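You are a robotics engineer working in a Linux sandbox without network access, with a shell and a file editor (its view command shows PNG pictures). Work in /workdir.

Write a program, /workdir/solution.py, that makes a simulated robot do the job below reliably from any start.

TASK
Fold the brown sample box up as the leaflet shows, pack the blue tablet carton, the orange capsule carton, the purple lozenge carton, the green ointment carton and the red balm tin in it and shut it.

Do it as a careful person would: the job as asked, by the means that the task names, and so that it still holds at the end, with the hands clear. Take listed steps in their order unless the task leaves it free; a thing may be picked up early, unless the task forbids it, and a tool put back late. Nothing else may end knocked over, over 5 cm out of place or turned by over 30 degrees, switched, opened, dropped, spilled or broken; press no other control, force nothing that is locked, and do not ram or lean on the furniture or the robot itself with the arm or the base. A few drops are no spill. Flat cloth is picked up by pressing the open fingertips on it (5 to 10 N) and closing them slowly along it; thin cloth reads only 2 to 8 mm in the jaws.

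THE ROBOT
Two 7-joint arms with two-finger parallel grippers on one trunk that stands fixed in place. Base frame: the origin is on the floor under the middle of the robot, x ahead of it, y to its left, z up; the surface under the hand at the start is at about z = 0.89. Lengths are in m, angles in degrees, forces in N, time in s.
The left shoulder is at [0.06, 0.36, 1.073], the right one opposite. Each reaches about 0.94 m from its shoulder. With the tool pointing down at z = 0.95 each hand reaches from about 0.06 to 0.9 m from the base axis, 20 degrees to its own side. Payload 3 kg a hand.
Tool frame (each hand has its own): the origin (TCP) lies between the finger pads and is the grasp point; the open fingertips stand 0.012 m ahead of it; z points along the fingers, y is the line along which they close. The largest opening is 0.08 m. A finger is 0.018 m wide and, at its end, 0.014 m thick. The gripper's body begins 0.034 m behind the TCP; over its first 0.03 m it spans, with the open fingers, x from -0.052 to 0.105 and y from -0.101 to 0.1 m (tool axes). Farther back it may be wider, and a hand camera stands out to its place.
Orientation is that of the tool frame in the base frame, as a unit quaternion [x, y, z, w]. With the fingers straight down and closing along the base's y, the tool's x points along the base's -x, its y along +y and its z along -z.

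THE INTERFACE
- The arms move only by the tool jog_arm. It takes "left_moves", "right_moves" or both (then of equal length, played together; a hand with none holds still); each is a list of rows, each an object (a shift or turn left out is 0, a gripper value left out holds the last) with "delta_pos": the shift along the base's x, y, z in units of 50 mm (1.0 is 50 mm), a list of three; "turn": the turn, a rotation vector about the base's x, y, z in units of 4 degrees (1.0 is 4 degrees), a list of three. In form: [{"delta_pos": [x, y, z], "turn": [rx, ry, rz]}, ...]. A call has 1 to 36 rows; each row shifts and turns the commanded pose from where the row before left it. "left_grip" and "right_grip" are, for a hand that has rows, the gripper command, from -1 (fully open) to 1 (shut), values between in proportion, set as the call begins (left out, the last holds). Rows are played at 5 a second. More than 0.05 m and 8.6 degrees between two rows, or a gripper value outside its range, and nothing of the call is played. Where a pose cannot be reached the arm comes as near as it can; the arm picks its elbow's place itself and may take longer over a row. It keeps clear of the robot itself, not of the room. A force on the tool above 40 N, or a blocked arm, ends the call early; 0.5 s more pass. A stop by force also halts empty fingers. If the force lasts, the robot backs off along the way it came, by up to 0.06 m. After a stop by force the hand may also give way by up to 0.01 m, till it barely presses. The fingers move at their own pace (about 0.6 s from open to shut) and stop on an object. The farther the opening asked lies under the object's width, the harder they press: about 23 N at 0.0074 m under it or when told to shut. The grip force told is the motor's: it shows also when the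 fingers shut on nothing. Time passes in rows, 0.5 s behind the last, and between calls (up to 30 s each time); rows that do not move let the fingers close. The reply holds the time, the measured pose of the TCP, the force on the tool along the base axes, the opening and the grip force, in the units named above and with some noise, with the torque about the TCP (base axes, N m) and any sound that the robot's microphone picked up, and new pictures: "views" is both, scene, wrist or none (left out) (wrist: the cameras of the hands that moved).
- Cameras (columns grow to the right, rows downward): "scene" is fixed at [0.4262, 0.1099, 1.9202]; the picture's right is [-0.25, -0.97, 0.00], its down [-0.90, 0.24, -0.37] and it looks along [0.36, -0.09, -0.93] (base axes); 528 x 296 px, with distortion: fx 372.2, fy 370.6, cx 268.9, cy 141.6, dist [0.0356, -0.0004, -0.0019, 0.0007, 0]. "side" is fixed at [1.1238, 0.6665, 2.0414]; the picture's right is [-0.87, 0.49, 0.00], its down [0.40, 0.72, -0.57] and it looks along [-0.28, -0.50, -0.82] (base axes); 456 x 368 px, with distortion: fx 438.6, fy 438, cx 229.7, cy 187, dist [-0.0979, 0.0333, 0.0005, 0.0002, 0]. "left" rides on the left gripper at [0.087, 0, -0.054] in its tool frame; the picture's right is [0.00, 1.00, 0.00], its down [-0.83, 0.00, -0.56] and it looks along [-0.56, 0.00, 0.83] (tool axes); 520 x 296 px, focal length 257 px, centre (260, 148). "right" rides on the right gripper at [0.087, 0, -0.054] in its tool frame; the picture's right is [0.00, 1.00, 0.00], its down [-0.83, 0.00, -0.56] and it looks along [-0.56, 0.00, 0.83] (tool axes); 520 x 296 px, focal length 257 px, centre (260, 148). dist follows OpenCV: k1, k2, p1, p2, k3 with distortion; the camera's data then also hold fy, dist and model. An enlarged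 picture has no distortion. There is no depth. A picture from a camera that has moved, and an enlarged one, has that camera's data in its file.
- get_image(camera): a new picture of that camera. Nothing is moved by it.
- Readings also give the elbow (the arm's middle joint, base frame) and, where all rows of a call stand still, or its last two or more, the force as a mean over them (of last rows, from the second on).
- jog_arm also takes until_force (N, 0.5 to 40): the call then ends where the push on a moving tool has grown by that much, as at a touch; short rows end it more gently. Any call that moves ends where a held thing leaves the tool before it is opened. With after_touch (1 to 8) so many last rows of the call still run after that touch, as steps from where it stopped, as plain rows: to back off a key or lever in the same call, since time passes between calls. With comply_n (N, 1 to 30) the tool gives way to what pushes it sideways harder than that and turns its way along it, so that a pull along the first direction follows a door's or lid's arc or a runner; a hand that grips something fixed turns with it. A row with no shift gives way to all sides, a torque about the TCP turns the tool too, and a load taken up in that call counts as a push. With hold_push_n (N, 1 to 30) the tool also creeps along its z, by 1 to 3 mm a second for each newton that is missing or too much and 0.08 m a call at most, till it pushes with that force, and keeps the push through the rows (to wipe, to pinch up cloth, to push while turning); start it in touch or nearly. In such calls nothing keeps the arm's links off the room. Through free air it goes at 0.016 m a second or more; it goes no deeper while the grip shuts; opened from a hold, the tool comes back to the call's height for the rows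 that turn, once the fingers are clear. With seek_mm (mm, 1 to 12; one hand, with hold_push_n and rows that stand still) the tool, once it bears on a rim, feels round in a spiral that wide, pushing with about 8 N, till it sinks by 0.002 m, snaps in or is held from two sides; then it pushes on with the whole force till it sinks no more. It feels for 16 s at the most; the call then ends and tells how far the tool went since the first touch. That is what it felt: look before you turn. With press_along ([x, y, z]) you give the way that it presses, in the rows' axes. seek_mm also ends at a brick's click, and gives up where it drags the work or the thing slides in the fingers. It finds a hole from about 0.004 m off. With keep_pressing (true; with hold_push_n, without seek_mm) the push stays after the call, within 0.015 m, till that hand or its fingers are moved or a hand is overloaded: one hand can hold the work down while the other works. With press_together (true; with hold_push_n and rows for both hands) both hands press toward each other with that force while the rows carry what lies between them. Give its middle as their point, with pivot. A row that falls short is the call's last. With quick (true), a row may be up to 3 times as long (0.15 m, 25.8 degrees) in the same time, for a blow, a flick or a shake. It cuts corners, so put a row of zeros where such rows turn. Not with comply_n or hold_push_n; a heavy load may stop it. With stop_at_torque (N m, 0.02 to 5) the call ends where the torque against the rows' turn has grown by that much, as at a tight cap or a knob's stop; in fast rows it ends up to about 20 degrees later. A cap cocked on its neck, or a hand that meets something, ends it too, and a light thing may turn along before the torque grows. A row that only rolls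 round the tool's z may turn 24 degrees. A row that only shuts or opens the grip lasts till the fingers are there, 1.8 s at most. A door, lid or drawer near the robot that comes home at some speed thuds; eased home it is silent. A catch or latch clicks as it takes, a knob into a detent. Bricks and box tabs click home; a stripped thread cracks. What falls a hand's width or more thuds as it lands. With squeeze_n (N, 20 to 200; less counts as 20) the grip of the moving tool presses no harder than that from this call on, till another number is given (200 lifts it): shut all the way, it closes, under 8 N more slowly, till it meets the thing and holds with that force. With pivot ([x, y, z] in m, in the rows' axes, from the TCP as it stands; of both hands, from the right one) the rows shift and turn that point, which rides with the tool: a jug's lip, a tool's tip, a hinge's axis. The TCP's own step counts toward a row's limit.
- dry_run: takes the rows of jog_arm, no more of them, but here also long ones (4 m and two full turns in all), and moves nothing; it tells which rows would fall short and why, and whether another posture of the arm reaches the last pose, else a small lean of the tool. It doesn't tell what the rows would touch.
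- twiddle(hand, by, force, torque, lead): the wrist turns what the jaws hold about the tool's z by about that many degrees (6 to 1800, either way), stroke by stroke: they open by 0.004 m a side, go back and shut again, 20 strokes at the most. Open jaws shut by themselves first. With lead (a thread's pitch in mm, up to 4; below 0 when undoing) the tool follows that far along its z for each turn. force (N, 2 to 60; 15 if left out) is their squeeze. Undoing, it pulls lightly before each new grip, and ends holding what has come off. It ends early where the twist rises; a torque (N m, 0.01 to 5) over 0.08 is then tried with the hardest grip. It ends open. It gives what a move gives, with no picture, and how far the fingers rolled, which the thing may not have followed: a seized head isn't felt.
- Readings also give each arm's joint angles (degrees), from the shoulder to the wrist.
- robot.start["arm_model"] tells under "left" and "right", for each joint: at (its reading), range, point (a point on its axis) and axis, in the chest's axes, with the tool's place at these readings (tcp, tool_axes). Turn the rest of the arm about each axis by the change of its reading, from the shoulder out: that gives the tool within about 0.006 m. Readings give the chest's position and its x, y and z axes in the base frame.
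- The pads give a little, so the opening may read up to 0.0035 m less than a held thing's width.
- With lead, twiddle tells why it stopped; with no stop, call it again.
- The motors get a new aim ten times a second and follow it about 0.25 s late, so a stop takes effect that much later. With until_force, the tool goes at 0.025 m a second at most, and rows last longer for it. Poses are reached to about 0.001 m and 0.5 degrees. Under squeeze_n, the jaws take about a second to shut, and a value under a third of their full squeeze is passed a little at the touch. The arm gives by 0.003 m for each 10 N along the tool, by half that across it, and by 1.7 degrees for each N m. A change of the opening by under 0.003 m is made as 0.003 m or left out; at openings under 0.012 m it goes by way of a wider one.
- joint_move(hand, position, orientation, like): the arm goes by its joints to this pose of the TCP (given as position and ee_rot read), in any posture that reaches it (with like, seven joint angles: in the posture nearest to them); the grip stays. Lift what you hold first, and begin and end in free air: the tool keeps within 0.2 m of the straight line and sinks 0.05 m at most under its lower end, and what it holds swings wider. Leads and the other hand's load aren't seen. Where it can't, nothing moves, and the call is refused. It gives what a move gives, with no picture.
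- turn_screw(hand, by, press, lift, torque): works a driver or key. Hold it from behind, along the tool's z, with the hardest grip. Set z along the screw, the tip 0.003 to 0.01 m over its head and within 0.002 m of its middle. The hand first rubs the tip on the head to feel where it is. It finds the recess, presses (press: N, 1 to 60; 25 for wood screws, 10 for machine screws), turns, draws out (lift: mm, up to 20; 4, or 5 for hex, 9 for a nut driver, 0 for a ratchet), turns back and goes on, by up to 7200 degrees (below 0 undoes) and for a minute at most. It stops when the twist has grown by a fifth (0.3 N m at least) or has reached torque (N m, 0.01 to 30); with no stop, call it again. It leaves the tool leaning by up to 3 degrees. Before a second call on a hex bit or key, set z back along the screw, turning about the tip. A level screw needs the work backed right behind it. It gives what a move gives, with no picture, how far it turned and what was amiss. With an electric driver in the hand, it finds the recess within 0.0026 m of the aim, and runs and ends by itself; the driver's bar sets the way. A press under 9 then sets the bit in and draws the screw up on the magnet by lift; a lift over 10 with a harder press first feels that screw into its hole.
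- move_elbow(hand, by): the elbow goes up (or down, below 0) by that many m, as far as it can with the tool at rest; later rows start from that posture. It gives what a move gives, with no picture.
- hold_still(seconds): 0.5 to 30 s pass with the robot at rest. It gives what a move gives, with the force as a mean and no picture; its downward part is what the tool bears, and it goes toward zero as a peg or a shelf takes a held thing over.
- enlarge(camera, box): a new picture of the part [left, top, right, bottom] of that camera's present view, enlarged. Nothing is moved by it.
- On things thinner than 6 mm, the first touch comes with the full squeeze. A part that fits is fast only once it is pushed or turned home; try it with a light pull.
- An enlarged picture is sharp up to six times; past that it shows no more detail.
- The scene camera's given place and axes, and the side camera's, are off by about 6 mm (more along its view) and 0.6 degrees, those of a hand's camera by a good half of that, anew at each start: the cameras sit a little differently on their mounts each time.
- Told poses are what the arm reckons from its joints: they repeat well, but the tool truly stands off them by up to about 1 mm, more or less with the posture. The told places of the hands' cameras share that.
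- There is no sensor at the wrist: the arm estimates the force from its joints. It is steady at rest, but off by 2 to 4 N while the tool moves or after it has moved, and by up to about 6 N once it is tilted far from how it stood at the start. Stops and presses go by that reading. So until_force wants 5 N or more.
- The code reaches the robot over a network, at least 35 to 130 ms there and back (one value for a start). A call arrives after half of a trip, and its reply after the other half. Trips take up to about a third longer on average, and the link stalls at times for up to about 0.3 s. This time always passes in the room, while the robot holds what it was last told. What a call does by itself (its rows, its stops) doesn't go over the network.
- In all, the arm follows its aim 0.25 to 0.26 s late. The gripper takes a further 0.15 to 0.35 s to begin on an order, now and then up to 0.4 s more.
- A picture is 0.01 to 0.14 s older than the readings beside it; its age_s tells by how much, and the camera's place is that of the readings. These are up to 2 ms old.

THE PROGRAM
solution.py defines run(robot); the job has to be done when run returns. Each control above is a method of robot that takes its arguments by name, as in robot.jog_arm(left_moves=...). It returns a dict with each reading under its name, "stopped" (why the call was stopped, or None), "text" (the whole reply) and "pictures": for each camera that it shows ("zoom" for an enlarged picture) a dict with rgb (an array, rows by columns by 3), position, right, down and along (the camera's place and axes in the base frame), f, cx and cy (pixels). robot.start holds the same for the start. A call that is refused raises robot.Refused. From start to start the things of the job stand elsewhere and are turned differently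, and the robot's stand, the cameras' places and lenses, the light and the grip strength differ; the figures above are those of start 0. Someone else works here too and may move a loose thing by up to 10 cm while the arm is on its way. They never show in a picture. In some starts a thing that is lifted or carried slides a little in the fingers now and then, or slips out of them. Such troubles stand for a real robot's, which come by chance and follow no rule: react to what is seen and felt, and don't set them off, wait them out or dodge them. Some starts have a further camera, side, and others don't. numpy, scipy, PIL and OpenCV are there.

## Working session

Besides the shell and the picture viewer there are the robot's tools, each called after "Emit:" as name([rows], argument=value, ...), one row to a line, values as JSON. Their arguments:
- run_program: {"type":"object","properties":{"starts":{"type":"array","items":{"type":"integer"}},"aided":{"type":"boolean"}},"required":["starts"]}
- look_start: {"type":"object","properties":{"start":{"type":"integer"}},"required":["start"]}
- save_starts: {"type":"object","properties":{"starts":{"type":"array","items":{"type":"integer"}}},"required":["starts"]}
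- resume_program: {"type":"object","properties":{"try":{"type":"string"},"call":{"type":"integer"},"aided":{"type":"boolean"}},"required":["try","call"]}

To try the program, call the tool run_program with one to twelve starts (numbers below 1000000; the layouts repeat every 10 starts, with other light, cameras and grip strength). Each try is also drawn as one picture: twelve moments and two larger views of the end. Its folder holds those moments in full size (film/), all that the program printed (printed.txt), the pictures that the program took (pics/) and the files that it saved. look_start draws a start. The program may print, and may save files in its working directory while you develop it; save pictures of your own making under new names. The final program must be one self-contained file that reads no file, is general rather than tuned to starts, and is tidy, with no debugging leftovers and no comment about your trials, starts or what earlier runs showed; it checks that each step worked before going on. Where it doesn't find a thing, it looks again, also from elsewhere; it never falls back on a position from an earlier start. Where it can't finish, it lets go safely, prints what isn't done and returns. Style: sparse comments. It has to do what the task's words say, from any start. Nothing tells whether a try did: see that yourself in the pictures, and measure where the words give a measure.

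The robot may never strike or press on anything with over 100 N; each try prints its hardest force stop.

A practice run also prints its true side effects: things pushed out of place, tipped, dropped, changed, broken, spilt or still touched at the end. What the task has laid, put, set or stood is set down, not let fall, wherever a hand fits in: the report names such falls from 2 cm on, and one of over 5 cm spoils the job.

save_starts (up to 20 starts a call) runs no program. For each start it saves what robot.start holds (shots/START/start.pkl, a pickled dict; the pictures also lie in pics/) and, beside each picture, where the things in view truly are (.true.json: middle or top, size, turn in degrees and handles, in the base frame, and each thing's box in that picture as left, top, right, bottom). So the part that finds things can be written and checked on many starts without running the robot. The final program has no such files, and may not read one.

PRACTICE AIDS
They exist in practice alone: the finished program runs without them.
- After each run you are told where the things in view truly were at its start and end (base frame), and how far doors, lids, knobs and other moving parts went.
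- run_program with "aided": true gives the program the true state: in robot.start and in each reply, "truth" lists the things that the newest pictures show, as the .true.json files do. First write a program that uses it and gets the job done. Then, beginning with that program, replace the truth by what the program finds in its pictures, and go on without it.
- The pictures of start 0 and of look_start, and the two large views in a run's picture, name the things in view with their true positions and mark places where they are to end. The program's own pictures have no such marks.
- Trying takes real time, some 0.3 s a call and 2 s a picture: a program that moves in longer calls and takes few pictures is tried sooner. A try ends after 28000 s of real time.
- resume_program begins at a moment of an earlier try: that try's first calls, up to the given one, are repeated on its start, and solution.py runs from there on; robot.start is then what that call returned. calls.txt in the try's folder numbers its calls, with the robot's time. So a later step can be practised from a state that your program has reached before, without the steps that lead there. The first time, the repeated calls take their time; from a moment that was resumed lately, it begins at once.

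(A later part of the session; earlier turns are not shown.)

```bash
cd /workdir; cat src/30_samples.py src/60_pack.py src/70_run.py src/aid.py; cat dev/r0.py dev/b.sh dev/lg.sh
```

```text
# ------------------------------------------------------------------ the samples

SMALL = 16, 10, 6, 4, 3, 2


def skin(size):
    """Points spread over a carton or a tin, and their normals."""
    points, normals = [], []
    for axis, sign in itertools.product(range(3), (-1, 1)):
        lines = [[sign * s / 2] if i == axis else ((np.arange(s // 5) + 0.5) / (s // 5) - 0.5) * s for i, s in enumerate(size)]
        points += itertools.product(*lines)
        normals += [sign * np.eye(3)[axis]] * (len(points) - len(normals))
    points, normals = np.array(points), np.array(normals)
    if size[0] != size[1]:
        return points, normals
    rim = normals[:, 2] == 0
    normals[rim] = [unit(p * (1, 1, 0)) for p in points[rim]]
    points[rim, :2] = normals[rim, :2] * size[0] / 2
    keep = np.hypot(*points.T[:2]) < size[0] / 2 + 0.1
    return points[keep], normals[keep]


class Sample:
    """It is lowered into the box at the first spot, set down at the second and pushed to the third."""

    def __init__(self, name, size, hand, slack, *spots):
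        self.name, self.size, self.hand, self.slack = name, np.array(size, float), hand, slack
        self.spots = [np.array([*spot, 3.0]) for spot in spots]
        self.colour, self.round = name.split()[0], size[0] == size[1]
        self.heading = 0 if hand == 'left' else -90
        self.seen = self.upset = self.dropped = False
        self.lay(None, 4)
        a, b, height = self.size / (2, 2, 1)
        if self.round:
            self.corners, self.faces = prism([(a * cos(t), b * sin(t)) for t in range(0, 360, 20)], 0, height)
        else:
            # Only a band of a carton's top is coloured.
            corners, faces = prism([(-a, -b), (a, -b), (a, b), (-a, b)], 0, height)
            self.corners = np.vstack([corners, [(-a, -0.2 * b, height), (a, -0.2 * b, height)]])
            self.faces = [np.array([8, 9, 2, 3])] + faces[3:]
        self.skin, self.normals = skin(self.size)

    def lay(self, place, level, pitch=0, on_side=False):
        self.place, self.level, self.pitch = place, level, pitch
        self.lying = self.size[[0, 2, 1]] if on_side else self.size

    def handy(self, x, y, yaw):
        """Of its two ends, the one that suits its hand's wrist."""
        middle = 30 if self.hand == 'left' else -90
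        return Place(x, y, (yaw - middle + 90) % 180 + middle - 90)

    def tall(self):
        return self.lying[0] * abs(sin(self.pitch)) + self.lying[2] * cos(self.pitch)

    def points(self):
        return self.place.point(self.skin * self.lying / self.size @ turn(V, self.pitch) + (self.level + self.tall() / 2) * W)

    def patches(self, view, mask):
        """Middle and direction of each patch of its colour that is about its size."""
        length, width, height = self.size
        pieces = [contour[:, 0] for contour in contours(mask, 31) if len(contour) > 25]
        pieces = sorted(pieces, key=len)[-5:]
        # Glare may cut a patch in two.
        for pixels in pieces + [np.vstack(pair) for pair in itertools.combinations(pieces, 2)]:
            points = view.on_plane(pixels, self.level + (0 if self.round else height - 2))[:, :2] * 1000
            middle, sides, yaw = cv2.minAreaRect(points.astype(np.float32))
            if len(pixels) > 50 and 0.6 * length < max(sides) < length + 45 and 8 < min(sides) < width + 35:
                if self.round:
                    away = unit(middle - view.position[:2] * 1000)
                    middle = middle + away * (width / 2 + min((points - middle) @ away))
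                yield *np.divide(middle, 1000), yaw + 90 * (sides[0] < sides[1])

    def lettering(self, view, place):
        """How plainly dark print shows where the white stripe should be."""
        length, width, height = self.size
        line = [(u, v * width, self.level + height) for v in (-0.34, -0.3, -0.26) for u in np.linspace(-0.2, 0.2, 40) * length]
        pixels = view.project(place.point(line))
        value = read(view.value * (view.saturation < 0.12), pixels).reshape(3, -1)
        return np.mean(ndimage.grey_closing(value, (1, 13)) - value) / view.value.mean() * np.mean(value > 0) ** 2

    def centred(self, view, place):
        """Moved along its length to where both ends of the top lie on steps in colour."""
        length, width, height = self.size
        along = np.arange(-length / 2 - 14, length / 2 + 14.1, 0.5)
        steps = 0
        for v in (-0.45, -0.16, -0.04, 0.45):
            pixels = view.project(place.point([(u, v * width, self.level + height) for u in along]))
            colours = np.array([read(channel, pixels) for channel in cv2.split(view.image)])
            step = np.linalg.norm(ndimage.gaussian_filter1d(np.log(colours + 0.1), 1.6, order=1), axis=0) ** 0.7
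            steps = steps + np.where(read(view.valid, pixels) > 0.99, step, np.nan)
        both = steps[:57] * steps[-57:]
        shift = 0 if np.isnan(both[18:39]).any() else np.nanargmax(both) / 2 - 14
        return Place(*place.point(shift * U)[:2], place.yaw)

    def label(self, view, place):
        """How plainly a pale disc in a red rim shows near that place, and where."""
        u, v = np.mgrid[-44:44.1:0.5, -44:44.1:0.5]
        pixels = view.project(place.point(np.column_stack([u.ravel(), v.ravel(), np.full(u.size, self.level + self.size[2])])))
        red, green, _ = (read(channel, pixels).reshape(u.shape) for channel in cv2.split(view.image))
        redness = np.clip((red - green) / (red + green + 0.1), 0, 0.25).astype(np.float32)
        radius = np.hypot(u, v)[40:-40, 40:-40] / self.size[0] * 2
        rim, disc = abs(radius - 0.96) < 0.04, abs(radius - 0.82) < 0.06
        match = cv2.matchTemplate(redness, (rim / rim.sum() - disc / disc.sum()).astype(np.float32), cv2.TM_CCORR)
        _, best, _, (j, i) = cv2.minMaxLoc(match)
        return best, Place(*place.point([i / 2 - 20, j / 2 - 20, 0])[:2], place.yaw)

    def sightings(self, view):
        """A score, about 1 at best, and a place for each way that it might lie."""
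        def project(p):
            return [view.project(Place(*p).point(self.corners + self.level * W))]

        for mask in (view.mask(self.colour), view.mask(self.colour, 2.3)):
            for x, y, yaw in self.patches(view, mask):
                if self.round:
                    p, miss = fit([view], [mask], self.faces, project, [x, y, self.heading], [0.01, 0.01, 0], SMALL)
                    contrast, place = self.label(view, Place(*p))
                    yield 0.2 + 0.5 * agreement(miss / 2) + 5 * contrast, place if contrast > 0.04 else Place(*p)
                    continue
                # Sides that lie in shadow are missing from the mask.
                for faces, turned in itertools.product((self.faces, self.faces[:1]), (yaw, yaw + 180)):
                    p, miss = fit([view], [mask], faces, project, [x, y, turned], [0.01, 0.01, 10], SMALL)
                    place = self.centred(view, Place(*p))
                    yield agreement(miss) + 3 * min(self.lettering(view, place), 0.1) - 0.2, self.handy(*place.origin[:2], place.yaw)

    def posed(self, views, box):
        """The middle and the axes, tilted or not, that best explain its colour in the views; in the box frame."""
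        masks = [cv2.GaussianBlur((2.0 * view.mask(self.colour) - 1) * view.valid, (0, 0), 2) for view in views]
        coloured = np.where(self.round | (abs(self.normals[:, 0]) + (self.normals[:, 2] < 0) > 0), 1,
                            np.where(self.normals[:, 2] > 0, self.skin[:, 1] > -0.1 * self.size[1], 0.2))

        def seen(view, mask, points):
            hidden = box.hides(points, box.local(view.frame()[0]))
            return read(mask, view.project(box.point(points).reshape(-1, 3))).reshape(hidden.shape) * ~hidden

        def scores(middles, axes):
            points = middles[:, None] + self.skin @ axes.transpose(0, 2, 1)
            total = 0
            for view, mask in zip(views, masks):
                rays = box.local(view.frame()[0]) - middles
                area = np.maximum((rays[:, None] @ axes)[:, 0] @ self.normals.T, 0) / np.linalg.norm(rays, axis=1)[:, None] ** 3
                total = total + (area * coloured * seen(view, mask, points)).sum(1) * rays[:, 2] ** 2 / len(views)
            return total * 25 / self.size[0] / self.size[1] - 0.03 * np.maximum(-points[..., 2].min(1), 0)

        grid = box.local(self.place.origin) + np.mgrid[-120:121:4, -120:121:4, 8:60:4].transpose(1, 2, 3, 0)
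        votes = ndimage.uniform_filter(sum(seen(view, mask, grid) for view, mask in zip(views, masks)), (7, 7, 3))
        starts = itertools.product((0, 45, 90, 135, 180, 225, 270, 315), (-45, 0, 45), (0, 90, 180, 270))
        axes = Rotation.from_euler('ZYX', list(starts), degrees=True).as_matrix()
        middles = np.tile(grid.reshape(-1, 3)[votes.argmax()], (len(axes), 1))
        random = np.random.default_rng(0)
        for spread, keep in zip(np.geomspace(8, 0.4, 28), np.geomspace(len(axes), 4, 28).astype(int)):
            steps = random.normal(0, spread, (len(axes), 24, 6)) * (np.arange(24) > 0)[:, None]
            middles = (middles[:, None] + steps[..., :3]).reshape(-1, 3)
            axes = Rotation.from_rotvec(2 * steps[..., 3:].reshape(-1, 3), degrees=True).as_matrix() @ np.repeat(axes, 24, 0)
            score = scores(middles, axes)
            best = score.reshape(-1, 24).argmax(1) + np.arange(0, len(score), 24)
            best = best[np.argsort(-score[best])[:keep]]
            middles, axes = middles[best], axes[best]
        return score[best[0]], middles[0], axes[0]

    def settle(self, box, middle, axes):
        """Note that pose as a heading and a pitch about whichever of its axes lies most level."""
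        if self.round:
            across = unit(np.cross(W, axes[:, 2]) + 1e-6 * U)
            along, on_side = np.cross(across, axes[:, 2]), False
        else:
            on_side = abs(axes[2, 1]) > abs(axes[2, 2]) + 0.2
            along, across = axes[:, 0], axes[:, 2 if on_side else 1]
        place = self.handy(*box.point(middle)[:2], box.yaw + np.degrees(np.arctan2(-across[0], across[1])))
        pitch = np.degrees(np.arctan(along[2] / (along @ box.axes.T @ place.axes[:, 0])))
        self.lay(place, 0, pitch * (abs(pitch) > 9), on_side)
        level = middle[2] - self.tall() / 2
        self.level = level if level > 9 else 3 if box.holds(place) else np.clip(level, 0, 4)
        self.upset = axes[2, 2] < cos(14) or level > 9


class Grip:
    """A way to hold a sample: the hand's heading and lean, and where its fingertips are."""

    def __init__(self, item, lean, turned, part, play):
        length, width, _ = item.lying
        self.place, self.level, self.lean = item.handy(*item.place.origin[:2], item.place.yaw + turned), item.level, lean
        self.width = length if turned else width
        self.gap = min(self.width + play, 80)
        self.offset = part * length * cos(item.pitch)
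        self.bite = max(item.tall() / 2 - part * length * sin(item.pitch) - 1.5 + min(item.level, 4) / 2, item.tall() - 40)
        self.plain = not (lean or part or item.pitch or turned and not item.round)

    def pose(self, place, level, lean=0):
        tips = np.array([-self.offset, 0, level + self.bite + 8 * abs(sin(lean))])
        return place.tip(tips, aim(sin(lean) * U - cos(lean) * W, U))

    def short(self, by):
        """The pose that many mm short of taking the sample."""
        p, R = self.pose(self.place, self.level, self.lean)
        return p - R[:, 2] * by / 1000, R

    def hits(self, points, short):
        """How many of those points the fingers, the hand's body or its camera would meet."""
        p, R = self.short(short)
        x, y, z = ((points - p) @ R * 1000).T
        fingers = (abs(x) < 11) & (abs(y) < self.gap / 2 + np.where(z < -10, 23, 15)) & (z < 13)
        body = ((abs(x) < 34) & (abs(y) < 102) | (abs(x - 60) < 47) & (abs(y) < 25)) & (z < -33)
        return np.count_nonzero(fingers | body)


def samples():
    return [Sample('blue tablet carton', (72, 42, 19), 'right', (5, 6), (-36, 18), (-42, 18), (-62, 30)),
            Sample('orange capsule carton', (72, 42, 19), 'right', (5, 6), (8, 18), (3, 18), (-17, 30)),
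            Sample('purple lozenge carton', (66, 38, 18), 'left', (8, 8), (46, -10), (46, 6), (46, 45)),
            Sample('green ointment carton', (95, 27, 20), 'left', (8, 7), (22, -28), (22, -28), (-28, -37)),
            Sample('red balm tin', (47, 47, 19), 'right', (12, 16), (49, -6), (49, -6), (49, -6))]


# ------------------------------------------------------------------ packing

STAGES = {'purple': (0.8, 0.54), 'green': (0.69, 0.44)}
STAGE = 0.78, -0.115
LEANS = {'left': (0, *range(15, 56, 5)), 'right': (0, 15, -15, 20, -20, 25, 30)}
CARRY = 59


class Packing(Folding):
    def __init__(self, robot):
        super().__init__(robot)
        self.samples = samples()

    def grip_for(self, item, short=0):
        """The plainest grip that the arm reaches and the hand has room for."""
        ways = [(0, 0), (90, 0), (45, 0), (135, 0)] if item.round else [(0, 0), (0, 0.33), (0, -0.33), (90, 0)]
        grips = [Grip(item, lean, turned, part, play) for lean in LEANS[item.hand] for turned, part in ways for play in (16, 9)
                 if not (turned and (item.pitch or item.lying[0] > 74))]
        grips = [grip for grip in grips if self.rig.stretch(item.hand, grip.short(0)) < REACH]
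        if not grips:
            raise Trouble(f'the {item.name} is out of reach')
        things = np.vstack([self.box.edges()] + [each.points() for each in self.samples if each.place and each is not item])
        return min(grips, key=lambda grip: grip.hits(things, short) + (abs(grip.lean) - abs(grips[0].lean)) / 10)

    def hover(self, item):
        """Bring the open hand over the sample, following it until it is seen right below."""
        there = False
        for _ in range(5):
            grip, before = self.grip_for(item, 70), item.place
            self.rig.travel({item.hand: grip.short(70)}, {item.hand: grip.gap}, self.clearance(110))
            if not self.sight(item, [self.view(item.hand)], lambda place: place.near(before, 130, 360)):
                if there:
                    return
                self.find(item)
                there = item.place.near(before, 15, 10)
            elif item.place.near(before, 15, 10):
                return
        raise Trouble(f'the {item.name} is not where it seems to be')

    def locate(self, item):
        if item.upset:
            self.inspect(item)
        if not item.upset:
            item.upset = True
            self.hover(item)

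    def step_over(self, hand, pose, gap):
        """Straight there if the wrist has little to turn, else by way of a safe height."""
        little = np.trace(pose[1].T @ self.rig.goal[hand][1]) > 1 + 2 * cos(25)
        self.rig.travel({hand: pose}, {hand: gap}, 0 if little else self.clearance(110))

    def take(self, item, grip):
< truncated lines 268-272 >
...step=5, until_force=8)
        if rig.pose(hand)[0][2] > grip.short(5)[0][2] or not -4 < rig.grip(hand, 0, 25) - grip.width < 2.5:
            raise Trouble(f'the {item.name} is not between the fingers')
        item.dropped = True
        lifted = rig.shifted(hand, 25 * W - 15 * sin(grip.lean) * grip.place.axes[:, 0])
        rig.move(hand, [rig.within_reach(hand, lifted)], step=10, holding=True)

    def way(self, item, start, end):
        """The places to pass: square over a wall, and for the left hand round the far side of the lid."""
        def rank(place):
            return -999 if self.box.holds(place) else SIDE[item.hand] * self.box.local(place.origin)[1]

        u, v, _ = item.spots[0]
        stops = [(175, 300), (175, 70), (148, v)] if item.hand == 'left' else [(u, -125)]
        stops = [Place(*self.box.point([*stop, 0])[:2], self.box.yaw + item.heading) for stop in stops]
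        low, high = sorted((rank(start), rank(end)))
        return sorted((stop for stop in stops if low < rank(stop) < high and self.box.walled()),
                      key=rank, reverse=bool(rank(start) > rank(end))) + [end]

    def carry(self, item, grip, start, end):
        """The hand passes the box upright, which tilts a sample that it took at a lean."""
        rig, level = self.rig, CARRY + 70 * abs(sin(grip.lean)) if self.box.walled() else 25
        for place in self.way(item, start, end):
            try:
                path = rig.route(item.hand, grip.pose(place, level, grip.lean * (place is end)), level + grip.bite + 12)
                rig.move(item.hand, path, step=25, holding=True)
            finally:
                p, R = rig.pose(item.hand)
                item.place = Place(*(p + grip.offset * R[:, 0] / 1000)[:2], place.yaw)
            if rig.opening(item.hand) < grip.width - 6:
                raise Slipped(f'the {item.name} slipped out')

    def set_down(self, item, grip, place, level, lean=0):
        rig, hand = self.rig, item.hand
        rig.move(hand, [grip.pose(place, level + 12, lean)], step=10, holding=True)
        rig.move(hand, [grip.pose(place, level - 2 + min(4 - grip.bite, -4), lean)], step=2, holding=True,
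                 until_force=10 if item.pitch else 5)
        rig.grip(hand, grip.width + 5)
        item.place, item.level, item.dropped = place, level, False
        rig.move(hand, [rig.within_reach(hand, rig.shifted(hand, 45 * W))], step=10)

    def stage(self, item):
        return Place(*STAGES.get(item.colour, STAGE), item.heading)

    def bring_near(self, item, grip):
        """What lies tilted, hemmed in or far away is first laid where an upright hand can take it."""
        upset, stage = item.upset, self.stage(item)
        level = np.clip(grip.lean - (item.pitch + 110) % 180 + 110, -20, max(grip.lean, 40))
        lean = next((lean for lean in np.linspace(level, grip.lean, 8)
                     if self.rig.stretch(item.hand, grip.pose(stage, 15, lean)) < REACH), grip.lean)
        self.take(item, grip)
        self.carry(item, grip, grip.place, stage)
        self.set_down(item, grip, stage, 0, lean)
        item.upset = upset

    def fetch(self, item):
        self.locate(item)
        if not self.staged(item):
            self.bring_near(item, self.grip_for(item))
            self.locate(item)

    def staged(self, item):
        return item.seen and item.place.near(self.stage(item), 30, 360)

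    def lay_out(self):
        """Find the samples, and fetch those that the raised lid would put out of reach."""
        self.calibrate()
        views = []
        for item in sorted(self.samples, key=lambda item: item.hand, reverse=True):
            if not self.sight(item, views, lambda place: place.origin[1] * SIDE[item.hand] > 0):
                views = self.find(item)
        for item in self.samples:
            if item.hand == 'left':
                self.repeat(lambda: self.fetch(item), lambda: self.staged(item))

    def put_in(self, item, grip):
        rig, hand, box = self.rig, item.hand, self.box
        upset, stage = item.upset, self.stage(item)
        lowered, laid = (Place(*box.point(spot)[:2], box.yaw + item.heading) for spot in item.spots[:2])
        self.take(item, grip)
        self.carry(item, grip, grip.place, lowered)
        try:
            self.confirm(hand)
            touched = rig.move(hand, [grip.pose(place, 8) for place in (lowered, laid)], step=5, until_force=7, holding=True)
            if touched and rig.pose(hand)[0][2] > grip.pose(laid, 14)[0][2]:
                raise Trouble(f'something is in the way of the {item.name}')
        except Slipped:
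            raise
        except Trouble:
            self.carry(item, grip, lowered, stage)
            self.set_down(item, grip, stage, 0)
            raise
        self.set_down(item, grip, laid, 3)
        item.upset = upset

    def push(self, item, start, end):
        rig, hand, box = self.rig, item.hand, self.box
        way, R = unit(end - start), aim(-W, turn(W, item.heading) @ U)
        reach = (item.lying[0] / 2 + 9) * abs(way @ R[:, 0]) + (item.lying[1] / 2 + 12) * abs(way @ R[:, 1])
        behind = start - (reach + 6) * way
        item.place, item.seen = Place(*box.point(end)[:2], item.place.yaw), False
        self.step_over(hand, box.tip(behind + 50 * W, R), 0)
        rig.move(hand, [box.tip(behind + 22 * W, R)], step=10)
        rig.move(hand, [box.tip(behind + 6 * W, R), box.tip(end - reach * way + 6 * W, R),
                        box.tip(end - (reach + 5) * way + 6 * W, R)], step=4, until_force=7)
        rig.move(hand, [rig.shifted(hand, 45 * W)], step=15)

    def lies(self, item, low, high):
        """Whether it was laid flat and square in the box with its middle between those spots."""
        p = self.box.local(item.place.origin)[:2]
        square = item.round or abs((item.place.yaw - self.box.yaw - item.heading + 90) % 180 - 90) < 12
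        return (square and not item.pitch and not item.dropped and item.level < 9
                and all(p > np.minimum(low, high)[:2] - item.slack) and all(p < np.maximum(low, high)[:2] + item.slack))

    def in_place(self, item):
        return self.lies(item, item.spots[2], item.spots[2])

    def clear_of_lid(self, item):
        u, v, w = self.box.local(item.points()).T
        return max(abs(u)) < 89 and -61 < min(v) and max(v) < 73 and max(w) < 47

    def stow(self, item, good):
        _, laid, end = item.spots
        self.locate(item)
        if good(item):
            return
        if not self.lies(item, laid, end):
            if not self.grip_for(item).plain:
                self.bring_near(item, self.grip_for(item))
                self.locate(item)
            if not self.grip_for(item).plain:
                return
            self.put_in(item, self.grip_for(item))
            self.locate(item)
        for axis in (V, U):
            start = self.box.local(item.place.origin) + 3 * W
            if self.lies(item, laid, end) and (end - start) @ axis * np.sign((end - laid) @ axis) > 2.5:
                self.push(item, start, start + axis * (end - start))
        self.rig.move(item.hand, [self.rig.shifted(item.hand, 50 * W)], step=20)

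    def stowed(self, item, good):
        return (item.seen or not item.upset and self.sight(item, self.views[1:], self.box.holds)) and good(item)

    def pack(self):
        """Each in turn, and then all once more to see that the lid will clear them."""
        for good, item in itertools.product((self.in_place, self.clear_of_lid), self.samples):
            self.bring(WORK)
            item.seen = False
            try:
                self.repeat(lambda: self.stow(item, good), lambda: self.stowed(item, good))
            except Trouble:
                self.inspect(item)
                if not self.box.holds(item.place):
                    raise Trouble(f'the {item.name} is not in the box')


def run(robot):
    job = Packing(robot)
    steps = [('finding the things', job.lay_out), ('the side walls', job.fold_sides), ('the ears', job.fold_ears),
             ('the front wall', job.fold_front_wall), ('the back wall', job.fold_back_wall),
             ("the lid's flap and wings", job.fold_lid), ('packing', job.pack), ('shutting the lid', job.shut_lid)]
    for i, (_, step) in enumerate(steps):
        try:
            step()
        except (Trouble, robot.Refused) as trouble:
            job.back_off()
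            print(f'Stopped: {trouble}. Not done: ' + ', '.join(name for name, _ in steps[i:]) + '.')
            return
    print('The box is folded, packed and shut.')


# ---------------------------------------------------------------- dev only
import sys as _sys, pickle as _pickle
np.set_printoptions(suppress=True,precision=4,linewidth=200)
_SH={'left side':'near side','right side':'far side','left front ear':'near front ear','right front ear':'far front ear','left back ear':'near back ear','right back ear':'far back ear','front wall':'front','wall top':'top','inner wall':'inner','back wall':'back','lid':'lid','lid flap':'flap','left lid wing':'near wing','right lid wing':'far wing'}
_ab=lambda k:''.join(w[0] for w in k.split()) if ' ' in k else k
PROBE=False; _J=[None]; _T={}; _F=open('log.txt','w',buffering=1); _print=print; _N=[0]; _ALL=[]
def L(*a): _print(*a,file=_F)
def print(*a): _print(*a); L('#####',*a)
def _who():
    f=_sys._getframe(2); out=[]
    while f and len(out)<2:
        n=f.f_code.co_name
        if n not in('g','survey','go','move','grip','travel','wait','view','<lambda>','<listcomp>','<dictcomp>','views_from','repeat','w'): out.append('%s:%d'%(n,f.f_lineno))
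        f=f.f_back
    return '<'.join(out)
class Ears:
    def __init__(s,r):
        s._r=r; s.start=dict(r.start); s.Refused=r.Refused; s.start.setdefault('arm_model',{h:{'point':[[0.06,0.36*SIDE[h],0]]} for h in HANDS})
    def __getattr__(s,n):
        f=getattr(s._r,n)
        def g(**k):
            o=f(**k); _N[0]+=1; box=_J[0].box
            t='%d t=%.0f %s'%(_N[0],o.get('clock',0),_who())
            if n=='get_image':
                T={x['name'].replace('brown sample box ',''):x for x in o.get('truth') or []}; _T.update(T); _ALL.append((_N[0],k['camera'],T))
                t+=' PIC '+k['camera']+' '+' '.join('%s=%.0f'%(_ab(_SH[x]),T[x]['now']) for x in _SH if x in T and abs(T[x]['now'])>1)
                if 'brown sample box' in T: b=T['brown sample box']; t+=' BOX %s %.0f'%(box.local(b['centre'])[:2].round(1),b['yaw']-box.yaw)+(' TILT %s'%b['tilt'] if b['tilt'] else '')
                for it in _J[0].samples:
                    if it.name in T: x=T[it.name]; t+=' %s%s%.0f'%(it.colour[:3],box.local(x['centre']).round().astype(int),x['yaw'])+('T%s'%x['tilt'] if x['tilt'] else '')
            else:
                for h in HANDS:
                    if n!='jog_arm' or h+'_moves' in k:
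                        R=Rotation.from_quat(o[h+'_ee_rot']).as_matrix()
                        t+=' | %s %s F%s o%.1f g%.0f'%(h[0].upper(),box.local(o[h+'_position']+0.012*R[:,2]).round(1),(np.array(o[h+'_contact_force'])@box.axes).round().astype(int),o[h+'_opening']*1000,o[h+'_grip_force'])
            if 'park' in t: t+=' J '+' '.join(str(np.round(o[h+'_joint angles']).astype(int)) for h in HANDS)+' '+n
            if n=='jog_arm' and PROBE:
                a,b=(np.array(o[h+'_position']) for h in HANDS)
                if max(a[2],b[2])<1.03 and np.linalg.norm(a-b)<0.22:
                    for d in (-box.axes[:,1],unit((b-a)*[1,1,0])):
                        x=s._r.dry_run(left_moves=[{'delta_pos':(d*0.08).tolist()}]*7)['text']; _N[0]+=1
                        m=re.search(r'row (\d+): the arm would meet',x); t+=' M%s'%(int(m.group(1))*4-4 if m else '+')
            L(t)
            for l in o.get('text','').split('\n'):
                if n!='get_image' and l.strip() and not l.startswith(('left_','right_','clock','chest','truth','stops so far')) and 'joints allow' not in l and 'as was asked' not in l: L('   !',l[:250])
            return o
        return g
_init=Looking.__init__
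def _i(s,r): _J[0]=s; _init(s,Ears(r))
Looking.__init__=_i
def _wrap(cls,name,after):
    f=getattr(cls,name)
    def w(s,*a,**k):
        r=f(s,*a,**k); after(s,r,*a); return r
    setattr(cls,name,w)
def _looked(s,r,*a):
    b=_T.get('brown sample box')
    L('LOOK',s.box.origin[:2],'%.1f'%s.box.yaw,'true at',b and (s.box.local(b['centre'])[:2].round(1),round(b['yaw']-s.box.yaw,1)),' '.join('%s=%.0f'%(_ab(k),v) for k,v in s.box.angles.items() if abs(v)>1))
    _pickle.dump((_N[0],[*s.box.origin[:2],s.box.yaw],s.box.angles,{h:(c.white,c.error) for h,c in s.cameras.items()},[(it.place and [*it.place.origin[:2],it.place.yaw],it.level) for it in s.samples]),open('state_%04d.pkl'%_N[0],'wb'))
    _pickle.dump(_ALL,open('truth.pkl','wb'))
_wrap(Looking,'look',_looked)
_wrap(Looking,'calibrate',lambda s,r:(L('CAL',[(c.white.round(3),c.error.round(2)) for c in s.cameras.values()]),_looked(s,r)))
_wrap(Looking,'settle',lambda s,r,*a:L('   settle %.2f'%r[0]))
_wrap(Box,'overhang',lambda s,r,v:L('   overhang n=%d beyond=%.2f on=%.2f'%(len(r),np.mean(r>7) if len(r) else 0,np.mean(abs(r)<7) if len(r) else 0)))
def _seen(s,r,it,*a):
    t=_T.get(it.name)
    L('   SIGHT',it.colour,r,r and (it.place.origin[:2].round(3),round(it.place.yaw),it.level),r and t and ('true at',it.place.local(t['centre'])[:2].round(1),round((t['yaw']-it.place.yaw+90)%180-90)),_SC[:]); _SC.clear()
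_wrap(Looking,'sight',_seen)
def _posed(s,r,views,box):
    t=_T.get(s.name); sc,mid,ax=r
    L('   POSED',s.colour,'%.2f'%sc,mid.round(1),'x',ax[:,0].round(2),'z',ax[:,2].round(2),'TRUE',t and (box.local(t['centre']).round(1),round(t['yaw']-box.yaw),t['tilt']))
    _pickle.dump((_N[0],s.name,[*s.place.origin[:2],s.place.yaw],[*box.origin[:2],box.yaw],box.angles,{h:(c.white,c.error) for h,c in _J[0].cameras.items()},t),open('posed_%04d.pkl'%_N[0],'wb'))
_wrap(Sample,'posed',_posed)
_wrap(Sample,'settle',lambda s,r,*a:L('   LAID',s.colour,s.place.origin[:2].round(3),round(s.place.yaw),'level %.1f pitch %.0f'%(s.level,s.pitch),s.lying,'upset',s.upset))
_SC=[]; _sg=Sample.sightings
def _s(s,v):
    for r in _sg(s,v): _SC.append(round(float(r[0]),2)); yield r
Sample.sightings=_s
def restore(job,state):
    n,b,angles,cams,items=state; _N[0]=n
    job.box=Box(*b,angles)
    for h,(w,e) in cams.items(): job.cameras[h].white,job.cameras[h].error=np.array(w),np.array(e)
    for it,(p,l) in zip(job.samples,items): it.place,it.level=p and Place(*p),l

#!/bin/bash
# dev build: src/[0-9]*.py + aid + run file
cd /workdir; cat src/[0-9]*.py src/aid.py dev/$1 > solution.py; python3 -c "import ast;ast.parse(open('solution.py').read())"
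#!/bin/bash
# lg.sh RUN from to : compact log
awk -v a=$2 -v b=$3 '/^[0-9]+ t=/{n=$1} n>=a&&n<=b' /workdir/runs/$1/log.txt | sed -E 's/<[a-z_]+:[0-9]+//; s/np.float64//g; s/array//g; s/ t=0 / /; s/\[ +/[/g; s/  +/ /g' | { if [ "$4" = i ]; then cat; else sed -E 's/ (blu|ora|pur|gre|red)\[[^]]*\]-?[0-9]+(T[0-9.]+)?//g'; fi; } | cut -c1-${5:-210}
```

```bash
cd /workdir; ls runs/064_start98; grep -n '!\|#####' runs/064_start98/log.txt | cut -c1-220 | head -100
```

```text
calls.txt
film
film.png
log.txt
pics
posed_0488.pkl
posed_0523.pkl
posed_0558.pkl
posed_0593.pkl
posed_0628.pkl
posed_0663.pkl
printed.txt
solution.py
state_0006.pkl
state_0029.pkl
state_0049.pkl
state_0076.pkl
state_0086.pkl
state_0114.pkl
state_0140.pkl
state_0166.pkl
state_0208.pkl
state_0223.pkl
state_0245.pkl
state_0261.pkl
state_0291.pkl
state_0318.pkl
state_0345.pkl
state_0366.pkl
state_0395.pkl
state_0424.pkl
state_0453.pkl
state_0481.pkl
state_0516.pkl
state_0551.pkl
state_0586.pkl
state_0621.pkl
state_0656.pkl
state_0696.pkl
state_0717.pkl
state_0736.pkl
state_0773.pkl
truth.pkl
164:   ! stopped in row 5 (right hand): the force on the tool passed its limit at 40 N (the readings are from after the stop); the commanded pose is now the measured one
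165:##### Trying again: stopped in row 5 (right hand): the force on the tool passed its limit at 40 N (the readings are from after the stop); the commanded pose is now the measured one
242:   ! heard: click, click
572:##### Trying again: the box is not where it was
614:##### Trying again: the box is not where it was
656:##### Trying again: the box is not where it was
698:##### Trying again: the box is not where it was
740:##### Trying again: the box is not where it was
782:##### Trying again: the box is not where it was
936:##### The box is folded, packed and shut.
```

```bash
cd /workdir; dev/lg.sh 064_start98 453 560 i 260
```

```text
453 look:775 PIC right 
 settle 0.87
LOOK [0.6186 0.0404] -0.4 true at None front=112 top=90 inner=90 back=37 lid=9 flap=52 ns=90 nw=90 nfe=87 nbe=94 fs=88 fw=90 ffe=84 fbe=92
 SIGHT purple True (([0.664, 0.085]), -1, 3) None [0.4, 0.66, 0.86, 0.81, 0.35, 0.65, 0.86, 0.81]
 SIGHT green False False False []
454 t=1013 hover:1339 | L [57.1 384.8 214. ] F[1 -1 -1] o43.2 g0
455 t=1016 hover:1339 | L [69.7 401.4 79.8] F[0 0 -1] o43.2 g0
456 hover:1340 PIC left 
 SIGHT green True (([0.691, 0.44 ]), 0, 0) None [0.61, 0.96, 0.68, 0.98, 0.61, 0.96, 0.72, 0.98]
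457 t=1018 step_over:1359 | L [70.8 399.6 77.8] F[0 1 0] o43.2 g0
458 t=1019 take:1365 | L [69.9 399.5 33.7] F[-1 0 0] o43.2 g0
459 t=1021 take:1366 | L [69.5 400.2 8.5] F[0 1 0] o43.2 g0
460 t=1022 take:1367 | L [69.5 400.2 8.6] F[0 1 0] o25.6 g26
461 t=1024 take:1371 | L [70. 400.4 32.7] F[0 0 -2] o25.6 g26
462 t=1026 carry:1391 | L [175.4 300.4 67.3] F[0 0 -3] o25.6 g26
463 t=1030 carry:1391 | L [175.5 70.6 67.4] F[0 -1 -2] o25.6 g26
464 t=1032 carry:1391 | L [148. -27.8 67.8] F[-2 1 -1] o25.6 g26
465 t=1035 carry:1391 | L [23.3 -27.8 67.5] F[0 0 -1] o25.6 g26
466 <genexpr>:801 PIC left 
 overhang n=162 beyond=0.66 on=0.34
467 t=1038 carry:1391 | L [148.7 -27.8 67.4] F[-1 1 -2] o25.6 g26
468 t=1040 carry:1391 | L [175. 70.9 67.3] F[0 0 0] o25.6 g26
469 t=1043 carry:1391 | L [175.2 300.7 67. ] F[0 1 -1] o25.6 g26
470 t=1046 carry:1391 | L [68.4 400.3 66.7] F[0 1 -1] o25.6 g26
471 t=1048 set_down:1400 | L [69. 400.2 20.3] F[-2 2 -1] o25.6 g26
472 t=1050 set_down:1401 | L [69.1 400. 10.9] F[-1 1 0] o25.6 g26
473 t=1051 set_down:1403 | L [69.1 399.9 10.9] F[-1 1 0] o32.0 g0
474 t=1052 set_down:1405 | L [68.9 399.5 56. ] F[1 0 0] o32.0 g0
##### Trying again: the box is not where it was
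475 t=1054 back_off:860 | L [69. 399.6 57.8] F[1 0 0] o41.6 g0
476 t=1056 back_off:862 | L [68.7 400.5 143.2] F[0 1 -1] o41.6 g0
477 t=1058 back_off:860 | R [1.1 -187.5 225.8] F[-3 2 -1] o80.0 g0
478 t=1066 park:213 | L [14.8 329.7 221.9] F[-1 1 0] o79.6 g0 | R [0. -187.9 223.8] F[-3 2 -1] o80.0 g0 J [-10 9 -6 104 45 85 6] [5 4 0 116 64 70 66] jog_arm
479 t=1068 park:213 | L [1.1 312.1 225.1] F[0 1 0] o79.6 g0 | R [0.1 -187.9 223.7] F[-3 1 -1] o80.0 g0 J [-10 9 -8 108 55 90 58] [5 4 0 116 64 70 66] jog_arm
480 look:775 PIC left 
481 look:775 PIC right 
 settle 0.85
LOOK [0.6187 0.0407] -0.3 true at None front=112 top=90 inner=90 back=38 lid=8 flap=52 ns=90 nw=90 nfe=87 nbe=94 fs=88 fw=91 ffe=85 fbe=93
482 t=1076 inspect:838 | L [56.5 383.3 212.2] F[-1 2 0] o79.6 g0
483 t=1079 inspect:838 | L [68.6 399.9 148.1] F[0 1 0] o79.6 g0
484 inspect:838 PIC left 
485 t=1084 inspect:838 | L [69.5 399.6 148.3] F[0 0 0] o79.6 g0
486 inspect:838 PIC left 
487 t=1088 inspect:838 | L [69. 400.3 147.7] F[2 2 1] o79.6 g0
488 inspect:838 PIC left 
 POSED green 0.42 [67.2 401. 10.4] x [-1. 0.01 -0. ] z [-0. 0.01 1. ] TRUE None
 LAID green [0.688 0.441] -1 level 0.4 pitch 0 [95. 27. 20.] upset False
489 t=1100 hover:1339 | L [66.3 400.1 112.4] F[0 -1 -1] o42.8 g0
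490 t=1101 hover:1339 | L [66.1 399.9 79.9] F[0 0 -1] o42.8 g0
491 hover:1340 PIC left 
 SIGHT green True (([0.691, 0.44 ]), 0, (0.39603822581223014)) None [0.59, 0.97, 0.69, 0.98, 0.6, 0.97, 0.69, 0.99]
492 t=1103 step_over:1359 | L [70.4 400.4 78. ] F[0 1 -2] o42.8 g0
493 t=1104 take:1365 | L [69.2 399.8 34.6] F[-1 0 0] o42.8 g0
494 t=1106 take:1366 | L [69.4 399.6 9.3] F[-1 0 -1] o42.8 g0
495 t=1108 take:1367 | L [69.3 399.6 9.7] F[0 1 -1] o25.6 g26
496 t=1109 take:1371 | L [69.3 399.8 34.1] F[0 0 -3] o25.6 g26
497 t=1112 carry:1391 | L [174. 299.6 67.4] F[1 0 -2] o25.6 g26
498 t=1116 carry:1391 | L [174.1 70.2 67.8] F[0 2 0] o25.6 g26
499 t=1118 carry:1391 | L [147.1 -28. 67.8] F[0 2 -1] o25.6 g26
500 t=1120 carry:1391 | L [21.4 -27.5 68.3] F[0 1 -1] o25.6 g26
501 <genexpr>:801 PIC left 
 overhang n=91 beyond=0.53 on=0.47
502 t=1123 carry:1391 | L [146.8 -27.4 68. ] F[0 -1 -1] o25.6 g26
503 t=1125 carry:1391 | L [174.6 70.2 68.1] F[0 1 -2] o25.6 g26
504 t=1129 carry:1391 | L [174. 299.7 68.1] F[0 0 0] o25.6 g27
505 t=1131 carry:1391 | L [68.1 400.1 67.6] F[0 1 -2] o25.6 g26
506 t=1133 set_down:1400 | L [68.2 400.6 21. ] F[0 0 -1] o25.6 g26
507 t=1135 set_down:1401 | L [68.4 399.8 9.6] F[0 0 -1] o25.6 g26
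508 t=1136 set_down:1403 | L [68.4 399.8 9.6] F[0 0 -1] o32.0 g0
509 t=1138 set_down:1405 | L [68.1 399.6 54. ] F[1 1 -1] o32.0 g0
##### Trying again: the box is not where it was
510 t=1139 back_off:860 | L [68.3 399.3 56.3] F[1 1 0] o41.6 g0
511 t=1142 back_off:862 | L [67.9 400. 141.6] F[1 2 -1] o41.6 g0
512 t=1143 back_off:860 | R [-0.3 -188.1 225.8] F[-3 2 -1] o80.0 g0
513 t=1151 park:213 | L [14.1 330. 222. ] F[0 0 0] o79.6 g0 | R [0. -187.8 223.8] F[-4 2 -2] o80.0 g0 J [-10 9 -6 104 45 85 6] [5 4 0 116 64 70 66] jog_arm
514 t=1154 park:213 | L [0.4 312.1 225.7] F[-1 2 0] o79.6 g0 | R [-0. -187.8 223.7] F[-4 1 -1] o80.0 g0 J [-10 9 -8 108 55 90 58] [5 4 0 116 64 70 66] jog_arm
515 look:775 PIC left 
516 look:775 PIC right 
 settle 0.85
LOOK [0.6192 0.0406] -0.2 true at None front=112 top=90 inner=90 back=38 lid=7 flap=52 ns=89 nw=90 nfe=85 nbe=94 fs=88 fw=90 ffe=86 fbe=93
517 t=1162 inspect:838 | L [56. 383.2 213. ] F[0 1 -1] o79.6 g0
518 t=1165 inspect:838 | L [69. 399.8 148.2] F[1 0 -1] o79.6 g0
519 inspect:838 PIC left 
520 t=1169 inspect:838 | L [68.7 399.1 147.9] F[-1 0 -1] o79.6 g0
521 inspect:838 PIC left 
522 t=1174 inspect:838 | L [68.6 399.9 148.4] F[0 1 -2] o79.6 g0
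523 inspect:838 PIC left 
 POSED green 0.43 [67.8 401.1 10.1] x [-1. 0.01 -0. ] z [-0. -0. 1.] TRUE None
 LAID green [0.688 0.441] -1 level 0.1 pitch 0 [95. 27. 20.] upset False
524 t=1186 hover:1339 | L [68.2 399.8 112. ] F[0 0 0] o42.8 g0
525 t=1187 hover:1339 | L [68.5 399.9 79.1] F[-1 0 0] o42.8 g0
526 hover:1340 PIC left 
 SIGHT green True (([0.69, 0.44]), 0, (0.1303458809032989)) None [0.61, 0.97, 0.69, 0.98, 0.61, 0.96, 0.69, 0.98]
527 t=1189 step_over:1359 | L [69.8 399.2 77.8] F[-1 0 0] o42.8 g0
528 t=1190 take:1365 | L [70.4 399.6 33.9] F[0 0 0] o42.8 g0
529 t=1192 take:1366 | L [70.4 399.9 8.7] F[1 0 -1] o42.8 g0
530 t=1194 take:1367 | L [70.4 399.9 8.6] F[1 0 -1] o25.6 g26
531 t=1195 take:1371 | L [70.2 399.9 33.6] F[0 0 -3] o25.6 g25
532 t=1198 carry:1391 | L [174.9 300.3 67.8] F[-1 1 -4] o25.6 g26
533 t=1201 carry:1391 | L [174.5 70.5 67.2] F[-1 1 -1] o25.6 g26
534 t=1203 carry:1391 | L [146.9 -27.5 67.4] F[-2 0 0] o25.6 g26
535 t=1206 carry:1391 | L [21.5 -27.3 67.8] F[0 0 -2] o25.6 g26
536 <genexpr>:801 PIC left 
 overhang n=102 beyond=0.56 on=0.44
537 t=1209 carry:1391 | L [147.5 -27. 67.5] F[-1 1 -1] o25.6 g26
538 t=1211 carry:1391 | L [174.6 70.8 67.2] F[-1 -1 -2] o25.6 g26
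539 t=1215 carry:1391 | L [175.4 300.9 67.1] F[-1 1 -1] o25.6 g26
540 t=1217 carry:1391 | L [69.8 400.6 67.7] F[0 1 -1] o25.6 g26
541 t=1219 set_down:1400 | L [70.2 400.2 20.4] F[-1 0 -1] o25.6 g26
542 t=1221 set_down:1401 | L [70.4 400.2 11.8] F[0 0 1] o25.6 g26
543 t=1222 set_down:1403 | L [70.3 400.2 11.7] F[0 0 0] o32.0 g0
544 t=1224 set_down:1405 | L [69.9 400.5 56.6] F[1 0 -2] o32.0 g0
##### Trying again: the box is not where it was
545 t=1225 back_off:860 | L [70.1 400.6 58.4] F[1 0 -2] o41.6 g0
546 t=1227 back_off:862 | L [69.9 400.2 143.7] F[0 -1 -2] o41.6 g0
547 t=1229 back_off:860 | R [-1.1 -187.5 225.7] F[-2 2 -1] o80.0 g0
548 t=1236 park:213 | L [16. 329.8 221.1] F[2 1 0] o79.6 g0 | R [0.1 -188.1 223.7] F[-3 1 -1] o80.0 g0 J [-11 9 -5 104 45 85 6] [5 5 0 116 64 70 66] jog_arm
549 t=1239 park:213 | L [1.8 312.5 225.5] F[2 0 -1] o79.6 g0 | R [0.1 -188. 223.7] F[-3 1 -2] o80.0 g0 J [-11 9 -7 108 55 90 58] [5 5 0 116 64 70 66] jog_arm
550 look:775 PIC left 
551 look:775 PIC right 
 settle 0.88
LOOK [0.6188 0.0406] -0.2 true at None front=112 top=90 inner=90 back=38 lid=8 flap=52 ns=90 nw=91 nfe=87 nbe=95 fs=88 fw=91 ffe=85 fbe=93
552 t=1247 inspect:838 | L [57.8 383.9 213.7] F[1 1 0] o79.6 g0
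553 t=1250 inspect:838 | L [70.2 399.9 148.2] F[0 -1 1] o79.6 g0
554 inspect:838 PIC left 
555 t=1255 inspect:838 | L [70. 400.8 147.9] F[-1 1 -1] o79.6 g0
556 inspect:838 PIC left 
557 t=1259 inspect:838 | L [70.5 398.6 148.6] F[-1 1 -1] o79.6 g0
558 inspect:838 PIC left 
 POSED green 0.42 [68. 401.1 10.9] x [-1. -0.01 0.01] z [0.01 0.05 1. ] TRUE None
 LAID green [0.688 0.442] 0 level 0.9 pitch -0 [95. 27. 20.] upset False
559 t=1271 hover:1339 | L [67.6 401.9 113.4] F[0 1 -2] o42.8 g0
560 t=1272 hover:1339 | L [67.4 401.8 79.8] F[-1 0 -1] o42.8 g0
```

```bash
cd /workdir; dev/lg.sh 064_start98 640 700 i 260; ls runs/064_start98/pics | sed -n 1,400p | tr '\n' ' ' | cut -c1-1500
```

```text
640 t=1462 carry:1391 | L [21.5 -27.3 67.7] F[1 1 -3] o25.6 g26
641 <genexpr>:801 PIC left 
 overhang n=84 beyond=0.49 on=0.51
642 t=1465 carry:1391 | L [146.9 -28.2 66.9] F[1 2 -1] o25.6 g26
643 t=1467 carry:1391 | L [174.3 70.3 67.5] F[-1 1 0] o25.6 g25
644 t=1471 carry:1391 | L [174.4 299.4 67.5] F[0 2 -1] o25.6 g26
645 t=1473 carry:1391 | L [68.4 399. 67.2] F[1 0 -1] o25.6 g26
646 t=1475 set_down:1400 | L [68.8 398.9 20.2] F[-1 2 -2] o25.6 g26
647 t=1477 set_down:1401 | L [68.9 398.8 9.3] F[-2 2 0] o25.6 g26
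648 t=1478 set_down:1403 | L [68.9 398.8 9.3] F[-2 2 -1] o32.0 g0
649 t=1480 set_down:1405 | L [69.1 399.5 54. ] F[0 0 -2] o32.0 g0
##### Trying again: the box is not where it was
650 t=1481 back_off:860 | L [69.2 399.4 56. ] F[0 0 -2] o41.6 g0
651 t=1484 back_off:862 | L [68.7 398.9 141.9] F[0 0 -1] o41.6 g0
652 t=1485 back_off:860 | R [0.3 -188. 225.8] F[-4 1 -1] o80.0 g0
653 t=1493 park:213 | L [15. 329.2 221.1] F[1 1 -2] o79.6 g0 | R [0.1 -188.1 223.8] F[-4 1 -2] o80.0 g0 J [-15 9 -1 104 44 84 6] [5 4 0 116 64 70 66] jog_arm
654 t=1496 park:213 | L [0.3 311.7 225.4] F[-1 1 -1] o79.6 g0 | R [-0. -188. 223.8] F[-3 1 -1] o80.0 g0 J [-15 9 -3 108 54 89 58] [5 4 1 116 64 70 66] jog_arm
655 look:775 PIC left 
656 look:775 PIC right 
 settle 0.92
LOOK [0.6196 0.0405] -0.1 true at None front=111 top=90 inner=90 back=38 lid=7 flap=52 ns=89 nw=90 nfe=86 nbe=95 fs=89 fw=91 ffe=85 fbe=93
657 t=1504 inspect:838 | L [56.6 382.4 212.7] F[0 1 1] o79.6 g0
658 t=1507 inspect:838 | L [69.1 398.6 147.9] F[1 1 0] o79.6 g0
659 inspect:838 PIC left 
660 t=1511 inspect:838 | L [69.2 400.7 148.6] F[0 1 -1] o79.6 g0
661 inspect:838 PIC left 
662 t=1516 inspect:838 | L [69.2 399.4 147.9] F[0 0 -2] o79.6 g0
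663 inspect:838 PIC left 
 POSED green 0.43 [67.3 399.9 10.3] x [-1. -0. 0.] z [0. -0.01 1. ] TRUE None
 LAID green [0.688 0.44 ] 0 level 0.3 pitch -0 [95. 27. 20.] upset False
664 t=1528 hover:1339 | L [66.2 398.9 111.3] F[-2 1 0] o42.8 g0
665 t=1530 hover:1339 | L [66.1 399.2 78.1] F[0 1 -3] o42.8 g0
666 hover:1340 PIC left 
 SIGHT green True (([0.69 , 0.439]), 0, (0.27574919031331646)) None [0.62, 0.97, 0.7, 0.98, 0.62, 0.98, 0.71, 0.99]
667 t=1532 step_over:1359 | L [69.3 398.4 79.3] F[0 0 -1] o42.8 g0
668 t=1533 take:1365 | L [69. 399.1 34.3] F[-1 1 0] o42.8 g0
669 t=1535 take:1366 | L [69.3 399.2 9.2] F[0 0 -1] o42.8 g0
670 t=1536 take:1367 | L [69.3 399.3 9. ] F[0 0 -1] o25.6 g26
671 t=1537 take:1371 | L [69. 399.2 33.9] F[-1 0 -1] o25.6 g26
672 t=1540 carry:1391 | L [175.3 300.4 67.4] F[-2 2 -2] o25.6 g26
673 t=1543 carry:1391 | L [175.8 70.5 67.2] F[0 0 -3] o25.6 g26
674 t=1546 carry:1391 | L [148.5 -27.4 67. ] F[0 2 1] o25.6 g26
675 t=1548 carry:1391 | L [23.6 -27. 67.9] F[-1 1 -2] o25.6 g26
676 <genexpr>:801 PIC left 
 overhang n=168 beyond=0.17 on=0.83
677 t=1551 put_in:1449 | L [23.9 -27.4 16.6] F[0 2 -2] o25.6 g26
678 t=1552 set_down:1400 | L [23.6 -27.2 23.9] F[1 2 -2] o25.6 g26
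679 t=1554 set_down:1401 | L [24. -27.3 16. ] F[0 2 -1] o25.6 g26
680 t=1555 set_down:1403 | L [24. -27.3 16. ] F[0 2 -1] o32.0 g0
681 t=1557 set_down:1405 | L [23.2 -27.2 61.3] F[-1 1 -1] o32.0 g0
682 t=1559 hover:1339 | L [21.4 -28.1 83.5] F[-1 1 0] o42.8 g0
683 hover:1340 PIC left 
 SIGHT green True (([0.643, 0.013]), 0, 3) None [0.58, 0.88, 0.8, 1.1, 0.87, 0.59, 1.1, 0.8]
684 t=1562 step_over:1359 | L [23.5 4.7 52.3] F[0 1 -2] o0.0 g21
685 t=1563 push:1468 | L [23.8 4.7 25.5] F[0 2 0] o0.0 g20
686 t=1566 push:1469 | L [23.7 -6.8 10. ] F[1 -1 -2] o0.0 g21
687 t=1567 push:1471 | L [24. -6.9 54. ] F[0 0 -2] o0.0 g20
688 t=1568 step_over:1359 | L [85.9 -37.2 53. ] F[-1 1 -1] o0.0 g20
689 t=1570 push:1468 | L [86.6 -37.2 25.3] F[0 1 -1] o0.0 g21
690 t=1575 push:1469 | L [34.1 -37. 8.9] F[1 1 -1] o0.0 g20
691 t=1576 push:1471 | L [34.8 -37.1 53.9] F[0 1 -3] o0.0 g21
692 t=1577 stow:1504 | L [34.1 -37.2 104.1] F[0 0 -1] o0.0 g20
693 t=1585 park:213 | L [7.3 232. 221.8] F[-1 0 -1] o80.0 g0 | R [-0. -187.8 223.6] F[-3 1 -1] o80.0 g0 J [-4 4 -2 111 47 76 5] [5 5 1 116 64 70 66] jog_arm
694 t=1588 park:213 | L [-0.1 314.1 225.7] F[0 1 1] o80.0 g0 | R [0.1 -187.6 223.6] F[-4 2 -2] o80.0 g0 J [-10 9 -8 108 55 90 58] [5 5 1 116 64 70 66] jog_arm
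695 look:775 PIC left 
696 look:775 PIC right 
 settle 0.92
LOOK [0.6194 0.0403] -0.1 true at None front=111 top=90 inner=90 back=38 lid=7 flap=52 ns=89 nw=91 nfe=86 nbe=95 fs=89 fw=91 ffe=84 fbe=93
 SIGHT green True (([0.593, 0.001]), 0, 3) None [1.05, 0.8, 1.05, 0.8, 0.25, 0.35, 0.46, 0.35]
 SIGHT red False False False []
697 t=1597 hover:1339 | R [156.2 -355.7 82.8] F[1 0 0] o63.2 g0
698 hover:1340 PIC right 
 SIGHT red True (([0.776, -0.316]), -90, 4) None [1.34, 0.62, 1.34, 1.34, 1.17]
699 t=1598 step_over:1359 | R [156.9 -355.3 84.8] F[-1 2 0] o63.2 g0
700 t=1600 take:1365 | R [157.4 -355.9 38. ] F[0 2 0] o63.2 g0
000_left.json 000_left.png 000_right.json 000_right.png 000_scene.json 000_scene.png 000_side.json 000_side.png 002_left.json 002_left.png 003_right.json 003_right.png 007_left.json 007_left.png 008_right.json 008_right.png 010_right.json 010_right.png 013_left.json 013_left.png 016_left.json 016_left.png 031_left.json 031_left.png 036_left.json 036_left.png 037_right.json 037_right.png 041_left.json 041_left.png 056_left.json 056_left.png 061_left.json 061_left.png 062_right.json 062_right.png 065_right.json 065_right.png 066_left.json 066_left.png 094_left.json 094_left.png 095_right.json 095_right.png 098_right.json 098_right.png 106_left.json 106_left.png 107_right.json 107_right.png 109_left.json 109_left.png 110_right.json 110_right.png 138_left.json 138_left.png 139_right.json 139_right.png 142_left.json 142_left.png 143_right.json 143_right.png 168_left.json 168_left.png 169_right.json 169_right.png 172_right.json 172_right.png 173_left.json 173_left.png 197_left.json 197_left.png 198_right.json 198_right.png 201_left.json 201_left.png 202_right.json 202_right.png 243_left.json 243_left.png 244_right.json 244_right.png 246_right.json 246_right.png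 252_right.json 252_right.png 259_left.json 259_left.png 260_right.json 260_right.png 262_right.json 262_right.png 263_left.json 263_left.png 283_left.json 283_left.png 284_right.json 284_right.png 286_right.json 286_right.png 287_left.json 287_left.png 300_left.json 300_left.png 301_right.json 301_right.png 304_left.json 304
```

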